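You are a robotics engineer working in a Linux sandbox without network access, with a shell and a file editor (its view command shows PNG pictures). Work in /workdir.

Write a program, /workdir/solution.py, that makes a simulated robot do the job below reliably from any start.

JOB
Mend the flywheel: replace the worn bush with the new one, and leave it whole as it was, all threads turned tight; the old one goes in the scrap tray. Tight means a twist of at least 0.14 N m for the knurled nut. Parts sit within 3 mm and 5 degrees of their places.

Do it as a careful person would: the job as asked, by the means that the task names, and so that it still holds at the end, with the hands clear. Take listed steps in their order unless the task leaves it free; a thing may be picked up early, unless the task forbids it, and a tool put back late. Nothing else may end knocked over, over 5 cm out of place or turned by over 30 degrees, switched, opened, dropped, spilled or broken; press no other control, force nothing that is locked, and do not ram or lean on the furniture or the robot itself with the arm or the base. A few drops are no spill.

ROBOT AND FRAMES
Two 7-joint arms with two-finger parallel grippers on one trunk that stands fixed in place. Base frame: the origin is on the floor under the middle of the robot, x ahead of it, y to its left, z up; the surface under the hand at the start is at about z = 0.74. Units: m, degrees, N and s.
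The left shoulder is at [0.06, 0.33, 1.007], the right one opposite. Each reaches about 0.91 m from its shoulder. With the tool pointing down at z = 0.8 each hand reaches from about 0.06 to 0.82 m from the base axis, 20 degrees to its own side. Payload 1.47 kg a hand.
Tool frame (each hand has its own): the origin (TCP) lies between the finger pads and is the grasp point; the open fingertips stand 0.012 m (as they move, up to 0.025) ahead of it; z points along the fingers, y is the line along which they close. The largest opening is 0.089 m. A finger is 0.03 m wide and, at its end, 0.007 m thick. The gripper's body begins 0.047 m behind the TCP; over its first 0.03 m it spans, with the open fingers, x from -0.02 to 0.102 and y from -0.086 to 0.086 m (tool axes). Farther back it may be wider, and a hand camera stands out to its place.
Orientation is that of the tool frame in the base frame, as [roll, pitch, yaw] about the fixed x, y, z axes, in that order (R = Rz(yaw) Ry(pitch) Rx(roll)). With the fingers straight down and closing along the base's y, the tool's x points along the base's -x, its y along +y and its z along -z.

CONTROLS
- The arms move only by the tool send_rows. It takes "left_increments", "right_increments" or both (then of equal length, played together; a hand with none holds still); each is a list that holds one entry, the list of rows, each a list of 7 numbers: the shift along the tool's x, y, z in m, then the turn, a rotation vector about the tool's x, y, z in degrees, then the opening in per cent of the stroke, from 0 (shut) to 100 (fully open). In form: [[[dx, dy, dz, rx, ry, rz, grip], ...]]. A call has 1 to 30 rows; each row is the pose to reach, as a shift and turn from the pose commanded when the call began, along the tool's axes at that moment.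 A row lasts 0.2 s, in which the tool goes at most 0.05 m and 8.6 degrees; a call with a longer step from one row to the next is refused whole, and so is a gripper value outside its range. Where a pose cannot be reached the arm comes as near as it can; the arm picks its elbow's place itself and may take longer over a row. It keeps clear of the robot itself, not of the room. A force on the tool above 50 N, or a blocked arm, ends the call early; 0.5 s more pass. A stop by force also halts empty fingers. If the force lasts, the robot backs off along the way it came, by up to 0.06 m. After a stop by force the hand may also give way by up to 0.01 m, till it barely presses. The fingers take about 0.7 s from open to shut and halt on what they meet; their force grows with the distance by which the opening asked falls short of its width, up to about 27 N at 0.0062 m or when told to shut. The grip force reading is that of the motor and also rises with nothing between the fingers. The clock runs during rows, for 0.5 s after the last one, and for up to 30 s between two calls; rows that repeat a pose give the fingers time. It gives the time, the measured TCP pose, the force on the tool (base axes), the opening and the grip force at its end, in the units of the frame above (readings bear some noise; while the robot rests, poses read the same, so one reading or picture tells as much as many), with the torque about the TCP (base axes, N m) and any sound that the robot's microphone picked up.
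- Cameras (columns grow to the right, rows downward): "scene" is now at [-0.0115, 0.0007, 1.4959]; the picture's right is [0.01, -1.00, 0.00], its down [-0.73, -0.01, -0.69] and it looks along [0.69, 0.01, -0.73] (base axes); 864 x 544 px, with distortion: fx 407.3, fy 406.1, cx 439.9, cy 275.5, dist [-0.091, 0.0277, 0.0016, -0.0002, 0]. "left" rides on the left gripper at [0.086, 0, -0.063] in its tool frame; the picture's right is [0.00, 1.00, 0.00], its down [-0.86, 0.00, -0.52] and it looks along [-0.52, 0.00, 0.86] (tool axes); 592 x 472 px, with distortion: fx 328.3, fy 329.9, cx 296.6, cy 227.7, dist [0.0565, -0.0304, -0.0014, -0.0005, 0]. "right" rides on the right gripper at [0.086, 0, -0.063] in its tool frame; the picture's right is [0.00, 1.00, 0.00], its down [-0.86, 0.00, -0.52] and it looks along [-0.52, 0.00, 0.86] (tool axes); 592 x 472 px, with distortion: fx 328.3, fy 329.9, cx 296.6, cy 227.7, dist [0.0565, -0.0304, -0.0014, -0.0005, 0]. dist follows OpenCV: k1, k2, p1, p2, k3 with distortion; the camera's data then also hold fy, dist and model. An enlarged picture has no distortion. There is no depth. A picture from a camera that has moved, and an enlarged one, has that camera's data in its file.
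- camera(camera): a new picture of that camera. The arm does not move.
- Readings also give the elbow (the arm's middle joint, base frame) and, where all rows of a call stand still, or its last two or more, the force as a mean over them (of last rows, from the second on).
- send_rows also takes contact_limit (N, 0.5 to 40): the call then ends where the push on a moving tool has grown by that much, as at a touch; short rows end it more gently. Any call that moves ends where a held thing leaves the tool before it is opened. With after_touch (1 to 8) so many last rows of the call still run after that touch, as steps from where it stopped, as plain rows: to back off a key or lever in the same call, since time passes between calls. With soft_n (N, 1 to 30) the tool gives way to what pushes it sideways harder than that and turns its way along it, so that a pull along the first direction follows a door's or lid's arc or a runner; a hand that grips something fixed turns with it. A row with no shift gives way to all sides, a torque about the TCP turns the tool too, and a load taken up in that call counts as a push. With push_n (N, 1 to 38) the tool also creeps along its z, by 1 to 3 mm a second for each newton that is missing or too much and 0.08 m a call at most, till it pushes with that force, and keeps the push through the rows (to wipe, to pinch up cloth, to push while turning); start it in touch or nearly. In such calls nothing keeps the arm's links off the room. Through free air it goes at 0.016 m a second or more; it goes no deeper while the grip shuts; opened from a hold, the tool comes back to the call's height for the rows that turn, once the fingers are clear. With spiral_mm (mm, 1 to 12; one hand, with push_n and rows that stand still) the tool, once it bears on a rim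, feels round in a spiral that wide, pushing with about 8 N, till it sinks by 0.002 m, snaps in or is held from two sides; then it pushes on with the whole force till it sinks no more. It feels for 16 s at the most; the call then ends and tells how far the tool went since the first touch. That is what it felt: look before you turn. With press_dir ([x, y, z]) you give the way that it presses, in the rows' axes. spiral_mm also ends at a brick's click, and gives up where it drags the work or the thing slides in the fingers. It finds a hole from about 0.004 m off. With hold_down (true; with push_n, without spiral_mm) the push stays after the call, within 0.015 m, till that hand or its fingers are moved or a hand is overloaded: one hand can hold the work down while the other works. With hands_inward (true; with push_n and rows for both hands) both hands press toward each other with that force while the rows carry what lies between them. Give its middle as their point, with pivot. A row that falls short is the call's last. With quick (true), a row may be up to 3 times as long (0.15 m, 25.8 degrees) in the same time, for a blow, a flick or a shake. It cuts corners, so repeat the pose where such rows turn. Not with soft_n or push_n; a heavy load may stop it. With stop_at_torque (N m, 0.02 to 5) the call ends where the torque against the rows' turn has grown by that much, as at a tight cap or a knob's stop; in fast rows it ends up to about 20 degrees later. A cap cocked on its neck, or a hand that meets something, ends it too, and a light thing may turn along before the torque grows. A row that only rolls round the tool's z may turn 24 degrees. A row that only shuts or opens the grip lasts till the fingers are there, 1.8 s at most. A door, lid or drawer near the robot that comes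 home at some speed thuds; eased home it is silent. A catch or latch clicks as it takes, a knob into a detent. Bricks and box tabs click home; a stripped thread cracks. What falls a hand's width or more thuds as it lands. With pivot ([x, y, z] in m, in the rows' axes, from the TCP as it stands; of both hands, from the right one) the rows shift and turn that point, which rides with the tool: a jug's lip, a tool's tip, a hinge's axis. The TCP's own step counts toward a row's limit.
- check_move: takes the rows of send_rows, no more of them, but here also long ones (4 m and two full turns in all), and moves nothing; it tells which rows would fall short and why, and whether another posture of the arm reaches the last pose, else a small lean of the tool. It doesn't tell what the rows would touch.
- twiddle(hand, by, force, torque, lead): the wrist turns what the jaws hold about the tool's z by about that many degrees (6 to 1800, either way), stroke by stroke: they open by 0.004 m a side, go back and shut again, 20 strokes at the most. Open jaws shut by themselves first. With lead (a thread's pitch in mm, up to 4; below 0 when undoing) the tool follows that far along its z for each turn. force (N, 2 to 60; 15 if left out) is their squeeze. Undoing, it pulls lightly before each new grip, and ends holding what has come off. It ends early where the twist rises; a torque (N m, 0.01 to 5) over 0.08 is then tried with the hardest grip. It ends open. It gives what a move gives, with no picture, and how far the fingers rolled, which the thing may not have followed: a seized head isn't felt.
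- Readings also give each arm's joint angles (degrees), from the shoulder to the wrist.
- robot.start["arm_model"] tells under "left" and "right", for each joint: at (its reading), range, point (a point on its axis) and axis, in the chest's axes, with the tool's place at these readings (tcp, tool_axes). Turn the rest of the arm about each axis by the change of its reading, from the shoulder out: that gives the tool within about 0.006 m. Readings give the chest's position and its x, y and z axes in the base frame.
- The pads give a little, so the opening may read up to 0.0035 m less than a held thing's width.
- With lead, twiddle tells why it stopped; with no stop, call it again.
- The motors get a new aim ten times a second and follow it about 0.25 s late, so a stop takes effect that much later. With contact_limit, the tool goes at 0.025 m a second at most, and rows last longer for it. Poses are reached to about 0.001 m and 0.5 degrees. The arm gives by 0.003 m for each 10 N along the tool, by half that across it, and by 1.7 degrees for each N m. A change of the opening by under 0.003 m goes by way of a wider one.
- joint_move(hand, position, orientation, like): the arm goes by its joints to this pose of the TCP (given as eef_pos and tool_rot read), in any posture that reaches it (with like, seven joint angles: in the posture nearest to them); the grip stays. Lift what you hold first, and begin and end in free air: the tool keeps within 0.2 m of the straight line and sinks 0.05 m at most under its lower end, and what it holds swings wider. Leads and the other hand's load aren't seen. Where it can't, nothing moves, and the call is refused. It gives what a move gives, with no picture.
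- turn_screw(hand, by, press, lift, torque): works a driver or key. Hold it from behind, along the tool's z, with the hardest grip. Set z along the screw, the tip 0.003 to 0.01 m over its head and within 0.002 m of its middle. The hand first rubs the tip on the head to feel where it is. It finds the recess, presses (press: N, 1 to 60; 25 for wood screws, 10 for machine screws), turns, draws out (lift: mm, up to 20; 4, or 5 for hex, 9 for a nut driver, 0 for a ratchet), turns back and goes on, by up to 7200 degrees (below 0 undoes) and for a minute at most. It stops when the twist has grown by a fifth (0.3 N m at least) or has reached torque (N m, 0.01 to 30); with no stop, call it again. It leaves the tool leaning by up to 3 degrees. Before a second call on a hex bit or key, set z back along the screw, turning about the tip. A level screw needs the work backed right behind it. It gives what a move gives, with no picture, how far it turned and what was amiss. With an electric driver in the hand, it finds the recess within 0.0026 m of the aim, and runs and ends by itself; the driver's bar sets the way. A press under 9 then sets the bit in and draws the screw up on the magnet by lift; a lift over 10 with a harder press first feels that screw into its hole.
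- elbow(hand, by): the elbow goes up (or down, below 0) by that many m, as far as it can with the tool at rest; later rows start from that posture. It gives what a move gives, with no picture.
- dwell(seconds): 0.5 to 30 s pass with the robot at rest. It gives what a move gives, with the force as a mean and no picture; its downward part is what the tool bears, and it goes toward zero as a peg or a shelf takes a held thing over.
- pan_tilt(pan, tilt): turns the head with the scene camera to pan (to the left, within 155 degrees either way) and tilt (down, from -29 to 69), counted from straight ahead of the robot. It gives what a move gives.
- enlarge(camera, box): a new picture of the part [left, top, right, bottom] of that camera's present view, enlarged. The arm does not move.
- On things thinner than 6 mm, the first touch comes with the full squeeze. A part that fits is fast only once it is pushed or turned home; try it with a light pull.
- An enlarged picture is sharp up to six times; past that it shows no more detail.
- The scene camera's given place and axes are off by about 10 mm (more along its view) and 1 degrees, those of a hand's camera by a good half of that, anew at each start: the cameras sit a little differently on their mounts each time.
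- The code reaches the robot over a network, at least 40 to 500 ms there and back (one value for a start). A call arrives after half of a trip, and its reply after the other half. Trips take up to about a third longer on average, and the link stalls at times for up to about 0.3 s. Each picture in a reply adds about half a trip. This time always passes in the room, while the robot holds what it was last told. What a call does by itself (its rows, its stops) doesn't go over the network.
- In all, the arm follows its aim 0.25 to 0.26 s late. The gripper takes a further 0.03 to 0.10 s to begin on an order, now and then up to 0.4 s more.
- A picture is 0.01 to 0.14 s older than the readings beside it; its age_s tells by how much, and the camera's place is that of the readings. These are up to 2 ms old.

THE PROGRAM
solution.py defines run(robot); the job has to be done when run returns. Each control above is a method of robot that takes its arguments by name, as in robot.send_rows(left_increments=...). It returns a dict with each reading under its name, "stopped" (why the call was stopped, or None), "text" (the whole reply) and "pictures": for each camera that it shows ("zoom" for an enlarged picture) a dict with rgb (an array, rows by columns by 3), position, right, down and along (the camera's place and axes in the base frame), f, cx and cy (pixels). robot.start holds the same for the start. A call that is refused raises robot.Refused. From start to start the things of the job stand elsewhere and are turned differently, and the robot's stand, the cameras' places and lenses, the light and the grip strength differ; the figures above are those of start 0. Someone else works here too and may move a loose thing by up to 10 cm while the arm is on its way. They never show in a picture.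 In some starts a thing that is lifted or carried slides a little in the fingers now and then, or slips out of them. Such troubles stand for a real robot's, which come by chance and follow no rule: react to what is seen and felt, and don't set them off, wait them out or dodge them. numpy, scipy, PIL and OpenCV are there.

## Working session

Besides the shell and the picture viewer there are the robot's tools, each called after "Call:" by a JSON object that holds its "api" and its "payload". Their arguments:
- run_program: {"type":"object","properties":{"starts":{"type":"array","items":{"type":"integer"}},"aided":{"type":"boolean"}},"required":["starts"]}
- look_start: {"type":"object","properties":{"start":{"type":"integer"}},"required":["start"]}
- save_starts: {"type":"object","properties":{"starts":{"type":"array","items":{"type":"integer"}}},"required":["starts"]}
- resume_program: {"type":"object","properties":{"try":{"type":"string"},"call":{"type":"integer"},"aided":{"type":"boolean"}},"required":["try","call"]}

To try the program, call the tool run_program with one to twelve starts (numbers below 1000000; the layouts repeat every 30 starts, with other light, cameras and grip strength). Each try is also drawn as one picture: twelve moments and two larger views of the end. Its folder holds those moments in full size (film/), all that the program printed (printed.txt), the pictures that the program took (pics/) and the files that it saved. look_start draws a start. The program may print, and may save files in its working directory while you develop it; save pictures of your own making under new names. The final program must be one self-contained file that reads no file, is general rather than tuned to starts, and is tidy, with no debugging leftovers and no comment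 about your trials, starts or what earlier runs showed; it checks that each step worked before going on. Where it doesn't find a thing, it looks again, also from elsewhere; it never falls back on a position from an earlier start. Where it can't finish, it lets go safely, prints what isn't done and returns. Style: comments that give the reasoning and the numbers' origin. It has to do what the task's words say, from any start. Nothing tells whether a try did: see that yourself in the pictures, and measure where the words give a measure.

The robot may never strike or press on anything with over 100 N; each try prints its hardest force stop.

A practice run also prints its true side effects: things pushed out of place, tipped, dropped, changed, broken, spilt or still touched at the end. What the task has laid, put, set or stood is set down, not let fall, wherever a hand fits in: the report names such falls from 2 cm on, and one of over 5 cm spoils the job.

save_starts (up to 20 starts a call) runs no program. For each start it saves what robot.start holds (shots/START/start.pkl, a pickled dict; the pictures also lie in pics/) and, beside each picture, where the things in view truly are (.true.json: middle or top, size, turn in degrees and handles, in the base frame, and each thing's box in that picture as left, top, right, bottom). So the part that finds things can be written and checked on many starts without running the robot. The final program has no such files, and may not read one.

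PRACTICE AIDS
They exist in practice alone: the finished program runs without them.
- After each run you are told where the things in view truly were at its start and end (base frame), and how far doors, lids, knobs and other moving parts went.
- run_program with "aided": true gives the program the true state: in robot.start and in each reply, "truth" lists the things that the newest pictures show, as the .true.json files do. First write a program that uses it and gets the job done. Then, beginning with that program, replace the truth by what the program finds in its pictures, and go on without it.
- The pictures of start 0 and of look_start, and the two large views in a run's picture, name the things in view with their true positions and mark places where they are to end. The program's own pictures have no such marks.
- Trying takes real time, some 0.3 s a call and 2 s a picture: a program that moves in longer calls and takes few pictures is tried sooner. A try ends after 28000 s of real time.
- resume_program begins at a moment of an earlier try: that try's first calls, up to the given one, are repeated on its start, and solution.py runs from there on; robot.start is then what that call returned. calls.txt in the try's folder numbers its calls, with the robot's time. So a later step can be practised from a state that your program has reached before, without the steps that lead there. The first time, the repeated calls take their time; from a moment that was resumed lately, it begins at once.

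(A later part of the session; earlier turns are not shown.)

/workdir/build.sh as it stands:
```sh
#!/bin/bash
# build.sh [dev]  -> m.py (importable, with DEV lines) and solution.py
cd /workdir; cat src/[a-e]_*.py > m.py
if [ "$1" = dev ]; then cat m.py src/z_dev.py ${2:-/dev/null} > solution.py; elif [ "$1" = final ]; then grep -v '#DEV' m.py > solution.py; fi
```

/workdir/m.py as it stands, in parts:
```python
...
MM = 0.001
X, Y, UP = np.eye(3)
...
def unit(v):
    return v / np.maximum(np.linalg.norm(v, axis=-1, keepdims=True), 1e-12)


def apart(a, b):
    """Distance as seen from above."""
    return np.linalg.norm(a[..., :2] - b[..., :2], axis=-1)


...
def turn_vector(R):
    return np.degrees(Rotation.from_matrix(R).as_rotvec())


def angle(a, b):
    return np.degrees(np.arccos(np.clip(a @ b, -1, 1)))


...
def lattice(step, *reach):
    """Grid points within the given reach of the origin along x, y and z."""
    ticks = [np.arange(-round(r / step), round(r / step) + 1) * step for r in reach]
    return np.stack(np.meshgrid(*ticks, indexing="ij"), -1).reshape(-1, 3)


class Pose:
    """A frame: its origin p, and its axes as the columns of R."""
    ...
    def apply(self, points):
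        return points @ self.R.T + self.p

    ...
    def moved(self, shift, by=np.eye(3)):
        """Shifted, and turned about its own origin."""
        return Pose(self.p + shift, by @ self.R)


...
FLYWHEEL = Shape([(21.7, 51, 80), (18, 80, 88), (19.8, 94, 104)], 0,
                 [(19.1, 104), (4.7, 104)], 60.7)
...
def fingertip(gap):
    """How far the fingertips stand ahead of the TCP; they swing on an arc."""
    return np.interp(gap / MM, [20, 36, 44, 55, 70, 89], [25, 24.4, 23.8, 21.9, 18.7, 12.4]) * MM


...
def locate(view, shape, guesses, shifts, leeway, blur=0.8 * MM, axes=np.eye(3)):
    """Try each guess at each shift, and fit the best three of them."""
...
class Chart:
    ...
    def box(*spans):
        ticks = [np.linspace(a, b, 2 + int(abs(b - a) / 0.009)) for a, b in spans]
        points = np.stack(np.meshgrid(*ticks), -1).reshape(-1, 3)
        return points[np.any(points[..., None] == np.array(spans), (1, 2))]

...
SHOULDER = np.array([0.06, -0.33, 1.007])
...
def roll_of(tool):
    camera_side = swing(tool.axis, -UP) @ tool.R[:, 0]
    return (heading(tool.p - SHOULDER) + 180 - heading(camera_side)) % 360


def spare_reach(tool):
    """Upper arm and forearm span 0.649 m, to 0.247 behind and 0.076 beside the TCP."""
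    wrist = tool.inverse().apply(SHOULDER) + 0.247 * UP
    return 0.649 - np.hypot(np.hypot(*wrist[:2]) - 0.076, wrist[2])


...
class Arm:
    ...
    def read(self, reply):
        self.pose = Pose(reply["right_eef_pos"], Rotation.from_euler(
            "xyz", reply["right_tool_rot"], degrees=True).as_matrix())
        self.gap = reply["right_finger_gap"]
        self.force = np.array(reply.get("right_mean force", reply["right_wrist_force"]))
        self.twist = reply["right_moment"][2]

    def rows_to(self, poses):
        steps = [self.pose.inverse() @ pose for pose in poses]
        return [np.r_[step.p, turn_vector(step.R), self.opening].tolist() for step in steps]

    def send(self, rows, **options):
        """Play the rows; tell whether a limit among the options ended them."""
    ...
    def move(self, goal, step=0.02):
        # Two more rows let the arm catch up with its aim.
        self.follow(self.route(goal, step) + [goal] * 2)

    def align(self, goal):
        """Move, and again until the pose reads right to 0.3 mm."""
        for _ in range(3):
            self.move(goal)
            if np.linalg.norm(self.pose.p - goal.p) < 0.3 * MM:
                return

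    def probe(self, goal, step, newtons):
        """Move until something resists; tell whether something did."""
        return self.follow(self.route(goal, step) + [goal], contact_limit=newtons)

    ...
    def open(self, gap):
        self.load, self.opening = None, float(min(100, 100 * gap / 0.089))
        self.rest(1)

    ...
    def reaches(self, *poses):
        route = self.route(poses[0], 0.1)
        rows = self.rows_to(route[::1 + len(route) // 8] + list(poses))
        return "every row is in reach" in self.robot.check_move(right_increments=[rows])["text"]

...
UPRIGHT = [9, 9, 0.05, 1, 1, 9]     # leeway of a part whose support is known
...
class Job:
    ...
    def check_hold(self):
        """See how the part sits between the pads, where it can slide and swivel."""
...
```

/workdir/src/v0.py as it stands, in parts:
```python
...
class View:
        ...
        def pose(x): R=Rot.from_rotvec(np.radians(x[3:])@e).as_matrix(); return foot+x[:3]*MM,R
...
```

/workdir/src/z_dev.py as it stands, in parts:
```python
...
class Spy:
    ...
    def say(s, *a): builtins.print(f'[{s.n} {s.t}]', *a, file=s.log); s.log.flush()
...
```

View /workdir/pics/a.png

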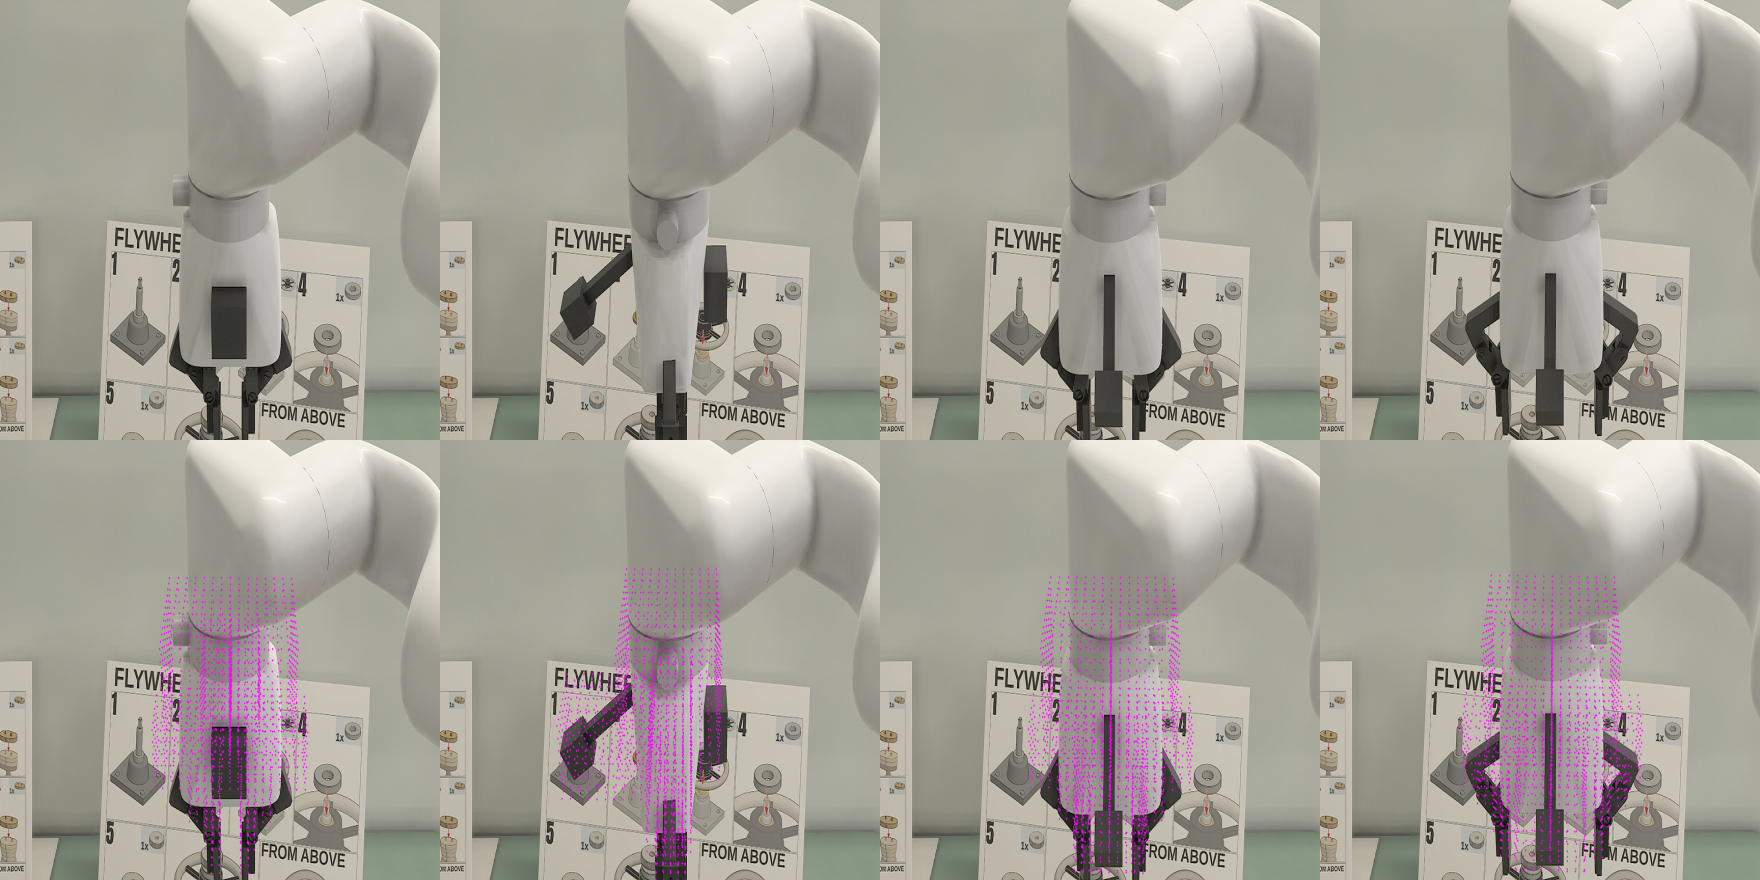

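```bash
cd /workdir && cat > ed.py <<'E'
def sub(f,*pairs):
    p='/workdir/src/'+{'a':'a_geometry','b':'b_vision','c':'c_chart','d':'d_arm','e':'e_job','z':'z_dev'}[f]+'.py'; s=open(p).read()
    for a,b in zip(pairs[::2],pairs[1::2]):
        if isinstance(a,tuple):
            assert s.count(a[0])==1,(s.count(a[0]),a[0]); i=s.index(a[0]); j=s.index(a[1],i) if a[1] else len(s); s=s[:i]+b+s[j:]
        else:
            assert s.count(a)==1,(s.count(a),a); s=s.replace(a,b)
    open(p,'w').write(s)
E
python - <<'E'
from ed import sub
sub('c',("    def box(*spans):","    return np.vstack([half"),'''    def box(*spans):
        ticks = [np.linspace(a, b, 2 + int((b - a) / 0.01)) for a, b in spans]
        points = np.stack(np.meshgrid(*ticks), -1).reshape(-1, 3)
        return points[np.any(points == np.array(spans)[:, 1], 1) | (points[:, 0] == spans[0][0])]

    face, tip = gap / 2, fingertip(gap)
    half = np.vstack([
        box((-0.015, 0.015), (face, face + 0.008), (tip - 0.02, tip)),              # pad
        box((-0.015, 0.015), (face, face + 0.014), (tip - 0.035, tip - 0.02)),
        box((-0.012, 0.012), (face, face + 0.028), (-0.047, tip - 0.035)),          # knuckle
        box((-0.008, 0.008), (face, 0.055 + 0.5 * face), (-0.047, -0.028)),
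        box((-0.02, 0.02), (0, 0.066 + 0.45 * face), (-0.09, -0.047)),              # body
        box((0.02, 0.105), (0, 0.018), (-0.09, -0.047)),                            # camera
        box((-0.05, 0.045), (0, 0.055), (-0.13, -0.08))])                           # wrist
''',"about 8 mm apart","at most 1 cm apart")
sub('d',("    return lean / 15","\n\ndef rated"),'''    # Leaning to the side uses up some of the last joint's range.
    sideways = abs(90 - angle(tool.axis, unit(np.cross(UP, tool.p - SHOULDER))))
    cramped = max(0, abs(roll - 180) + 1.5 * sideways - 150)
    return lean / 15 + max(0, 0.02 - spare) * 50 + cramped / 10 + roll / 300
''',"""        start = self.pose
        rolls =""","""        start = self.pose
        rolls =""",("    def reaches(self","\n\ndef withdraw"),'''    def reaches(self, *poses):
        route = self.route(poses[0], 0.1)
        rows = self.rows_to(route[::1 + len(route) // 20] + list(poses))
        return "every row is in reach" in self.robot.check_move(right_increments=[rows])["text"]

    def raise_elbow(self):
        """The elbow drifts aside in time. Straight above the arm's line it gives the
        longest reach and leaves the last joint its whole range."""
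        for _ in range(10):
            if abs((self.elbow - SHOULDER) @ unit(np.cross(UP, self.pose.apply(-0.247 * UP) - SHOULDER))) < 0.05:
                return
            before = self.elbow
            self.read(self.robot.elbow(hand="right", by=0.3))
            if np.linalg.norm(self.elbow - before) < 0.003:
                return

    def stand_aside(self):
        """Out of the head camera's view, with the elbow up."""
        self.read(self.robot.joint_move(hand="right", position=[0.53, -0.52, 1.03],
                                        orientation=[180, 0, 98], like=[-22, 15, 0, 95, 0, 70, -120]))
''','''        self.gap = reply["right_finger_gap"]
''','''        self.gap, self.elbow = reply["right_finger_gap"], np.array(reply["right_elbow"])
''',"""        if reply["stopped"] and not options:""","""        if reply["stopped"] and (not options or "left the tool" in reply["stopped"]):""")
sub('e',"THREAD = 6.7 * MM ","THREAD = 8.1 * MM ",
"""                self.head_error = stand.p - sighting.p
""","""                seen, _ = locate(view, FLYWHEEL, [stand], lattice(2 * MM, 0.06, 0.06, 0), UPRIGHT, 1.5 * MM)
                self.head_error = stand.p - seen.p
""",
"self.arm.open(0.01)","self.arm.open(0)","(FLYWHEEL.height + fingertip(0.01))","(FLYWHEEL.height + fingertip(0))","- fingertip(0.01) -","- fingertip(0) -",
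("        for cost, tool, *rest in sorted(options","        raise NoRoom"),'''        self.arm.raise_elbow()
        refused = []
        for cost, tool, *rest in sorted(options, key=lambda option: option[0]):
            if cost > 50 or len(refused) > 10:
                break
            if not any(alike(tool, other) for other in refused):
                self.note("option", round(cost, 1), "roll", round(roll_of(tool)), "lean", round(angle(tool.axis, -UP)), "spare", round(spare_reach(tool), 3))  #DEV
                if self.arm.reaches(tool.moved(0.05 * UP), tool):
                    return (tool, *rest)
                refused.append(tool)
''',("            tools = [tool for tool in tools if not any(","            grips = "),"            tools = [tool for tool in tools if not any(alike(tool, bad) for bad in part.failed)]\n",
"step=8 if near","step=11 if near","tool.p[2] + 1.5 * MM","tool.p[2] + 1.1 * MM")
sub('a',"def upright_steps(",'''def alike(a, b):
    return apart(a.p, b.p) < 0.015 and np.linalg.norm(turn_vector(a.R @ b.R.T)) < 22


def upright_steps(''')
sub('z',"s.say('  !!', name, ex)","s.say('  !!', name, ex, s.q)","s.last = o\n","s.last = o\n            if 'right_joint angles' in o: s.q = [round(x) for x in o['right_joint angles']]\n","'pan_tilt')","'pan_tilt', 'elbow')")
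E
cat > src/x_insert.py <<'E'
_slide=Job.slide_on
def slide(self,tool):
    a=self.arm; r=self.robot; top=a.pose; lim=8 if self.held is self.wheel else 5
    def d(): return ((a.pose.p-tool.p)*1000).round(1).tolist()
    for off,mode in [((1.2,0),'p'),((0,-2),'p'),((-2.5,0),'s'),((2,2),'s')]:
        o=np.r_[off,0]*MM; a.align(Pose([*(tool.p+o)[:2],top.p[2]],tool.R)); out=[]
        for k in range(3):
            if mode=='s' and k:
                t=r.t; a.send([[0,0,0,0,0,0,0]]*3,push_n=10,spiral_mm=4); out+=['spiral',round(r.t-t),d(),a.force.round(0).tolist()]
            else:
                a.probe(Pose([*a.pose.p[:2],tool.p[2]-0.003],tool.R),0.002,lim); out.append(d())
            if d()[2]<1.1: break
        r.say('EXP',self.held.name,off,mode,*out); a.move(Pose([*a.pose.p[:2],top.p[2]],tool.R),0.005)
    self.check_hold(); a.align(top)
    return _slide(self,tool)
Job.slide_on=slide
E
./build.sh dev src/x_insert.py
```

```text
(no output)
```

Call:
{"api": "run_program", "payload": {"starts": [1], "aided": true}}

```text
start 1: the program ran to its end; ended at 894 s after 434 calls; force stops 0; side effects: none; picture: runs/021_start1/film.png
truly, at the start (base frame, m): new bush middle [0.673, 0.011, 0.757], turned 110.0 degrees; spoked wheel middle [0.617, -0.103, 0.804], turned -90.0 degrees; clutch ring middle [0.617, -0.103, 0.824], turned -90.0 degrees; knurled nut middle [0.617, -0.103, 0.836], turned -90.0 degrees; scrap top [0.518, -0.009, 0.744], turned 71.0 degrees; scrap tray middle [0.518, -0.009, 0.751], turned 71.0 degrees; form slice middle [0.519, 0.277, 0.75], turned -94.0 degrees; finial middle [0.627, 0.192, 0.751], turned -90.0 degrees; form slice middle [0.624, 0.277, 0.75], turned -87.0 degrees; form slice middle [0.514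, 0.397, 0.75], turned -85.0 degrees; form slice middle [0.627, 0.397, 0.75], turned -93.0 degrees; form slice middle [0.736, 0.277, 0.75], turned -95.0 degrees
truly, at the end (base frame, m): new bush middle [0.617, -0.103, 0.802], turned 121.0 degrees; spoked wheel middle [0.616, -0.103, 0.804], turned -90.0 degrees; clutch ring middle [0.617, -0.103, 0.824], turned -70.0 degrees; knurled nut middle [0.617, -0.103, 0.836], turned -90.0 degrees; worn bush middle [0.523, -0.008, 0.761], turned -75.0 degrees; scrap top [0.518, -0.009, 0.744], turned 71.0 degrees; form slice middle [0.514, 0.397, 0.75], turned -85.0 degrees
```

```bash
cd /workdir; grep EXP runs/021_start1/log.txt | cut -c1-200; grep -E "twist|turned|seat" runs/021_start1/log.txt | cut -c1-200 | head -40; wc -l src/*.py
```

```text
[166 346.0] EXP new bush (1.2, 0) p [0.5, 0.2, 38.8] [0.7, -0.1, -0.3]
[173 360.6] EXP new bush (0, -2) p [0.4, -2.3, 41.3] [-0.0, -0.4, 33.6] [0.1, -0.4, 28.7]
[179 391.9] EXP new bush (-2.5, 0) s [-0.6, -0.4, 29.6] spiral 20 [-0.7, 0.6, -2.2] [2.0, 1.0, 6.0]
[185 407.8] EXP new bush (2, 2) s [1.3, 2.1, 53.1] spiral 6 [-0.6, 0.2, -2.0] [-1.0, -1.0, 2.0]
[206 444.3] EXP new bush (1.2, 0) p [0.6, -0.2, 23.9] [0.3, 0.1, 5.7] [0.5, 0.1, -0.2]
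[212 460.5] EXP new bush (0, -2) p [0.1, -0.4, 15.7] [0.0, -0.5, -0.4]
[218 476.0] EXP new bush (-2.5, 0) s [-2.5, 1.2, 41.8] spiral 5 [0.0, -0.0, -0.2] [0.0, -1.0, 2.0]
[223 493.5] EXP new bush (2, 2) s [2.3, 2.1, 41.3] spiral 8 [0.2, 0.2, -0.6] [-2.0, -2.0, 5.0]
[255 554.4] EXP wheel (1.2, 0) p [1.5, 0.3, -0.7]
[261 570.3] EXP wheel (0, -2) p [-0.3, -1.0, 27.3] [-0.3, -0.5, -0.4]
[267 586.8] EXP wheel (-2.5, 0) s [-1.9, -0.1, 28.5] spiral 5 [0.8, -0.0, -0.5] [1.0, -1.0, -2.0]
[273 604.4] EXP wheel (2, 2) s [2.6, 1.4, 28.3] spiral 6 [1.1, -0.5, -0.9] [-1.0, -1.0, -1.0]
[303 657.6] EXP clutch ring (1.2, 0) p [0.6, -0.5, -0.2]
[308 667.5] EXP clutch ring (0, -2) p [0.3, -0.6, -0.3]
[313 677.3] EXP clutch ring (-2.5, 0) s [-0.4, -0.1, -0.5]
[319 689.5] EXP clutch ring (2, 2) s [1.9, 1.3, 5.1] spiral 3 [0.3, 0.2, -0.3] [-3.0, -1.0, 6.0]
[348 735.0] EXP knurled nut (1.2, 0) p [0.5, -0.0, -0.4]
[355 745.3] EXP knurled nut (0, -2) p [0.5, -2.9, 3.7] [0.8, -2.7, 3.7] [0.8, -2.6, 3.7]
[361 761.8] EXP knurled nut (-2.5, 0) s [-2.4, -0.0, 3.8] spiral 9 [0.6, -0.1, -0.6] [-1.0, -0.0, 7.0]
[367 780.2] EXP knurled nut (2, 2) s [3.9, 2.3, 3.5] spiral 11 [0.1, -0.1, -0.6] [-0.0, -1.0, 7.0]
[43 117.4] turned -310 False -0.04 [-1.3 -0.4 -0.4] 1.08
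[50 130.4] turned -310 False 0.02 [ 0.6 -0.3  2.1] 2.15
[57 143.8] turned -310 False -0.01 [-0.8 -3.1  2.7] 3.23
[64 157.9] turned -310 False -0.02 [ 2.6 -2.2  0.2] 4.31
[71 171.6] turned -310 False -0.03 [3. 0. 0.] 5.39
[78 184.7] turned -310 False 0.0 [ 0.3 -2.9  1.2] 6.47
[85 198.0] turned -310 False -0.02 [-0.4 -0.1  0. ] 7.54
[235 516.3] seat new bush [ 0.617  -0.1027  0.8002] tilt 0.1 q 0.68 ERR [-0.   0.3 -1.8] true tilt 0 [ 0.1 -0.2 -1.1] [0.1 0.1 0.1]
[285 628.0] seat wheel [ 0.6174 -0.103   0.802 ] tilt 0.5 q 0.66 ERR [ 1.4  0.  -2. ] true tilt 0 [ 0.6 -0.6 -1.8] [-0.3 -0.3  0.2]
[330 706.6] seat clutch ring [ 0.6177 -0.1028  0.8224] tilt 2.2 q 0.78 ERR [ 0.7  0.2 -1.6] true tilt 0 [ 1.  -0.5 -1.4] [-1.3 -1.7 -0. ]
[376 794.5] turned 301 False -0.04 [-1.7  0.1 -0.2] 7.05
[381 805.2] turned 310 False 0.02 [ 0.2 -0.3  0.3] 5.98
[386 816.0] turned 309 False 0.01 [ 0.8 -2.8  0.1] 4.9
[391 826.9] turned 310 False -0.01 [ 0.5 -2.1 -0.3] 3.83
[396 837.6] turned 310 False 0.02 [ 0.3 -1.2  0.6] 2.75
[401 848.1] turned 310 False 0.0 [-0.6 -2.7 -0.2] 1.68
[406 862.4] turned 300 True -0.19 [-0.7  1.1  0.2] 0.63
[411 870.1] turned 3 False 0.25 [-0.6 -0.1  1.7] 0.62
[414 872.9] twist 0.22
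[415 873.9] turned 3 False 0.2 [-0.3 -2.3  0.9] 0.61
[418 876.6] twist 0.18000000000000002
[419 877.5] turned 3 False 0.24 [ 1.2 -0.5  0.1] 0.6
[422 880.3] twist 0.22749999999999998
[423 881.2] turned 3 False 0.28 [-0.1 -0.6  2.2] 0.59
[426 884.0] twist 0.2375
[427 884.9] turned 2 False 0.38 [-0.2  0.1  1.3] 0.58
[430 887.6] twist 0.39250000000000007
[433 891.3] seat knurled nut [ 0.6175 -0.1015  0.8376] tilt 1.0 q 0.61 ERR [0.5 1.5 1.6] true tilt 0 [0.5 1.  1.8] [0.2 1.  0.1]
  201 src/a_geometry.py
  312 src/b_vision.py
   79 src/c_chart.py
  160 src/d_arm.py
  650 src/e_job.py
  107 src/v0.py
   57 src/v1.py
   16 src/x_insert.py
   17 src/x_posture.py
   42 src/z_dev.py
 1641 total
```

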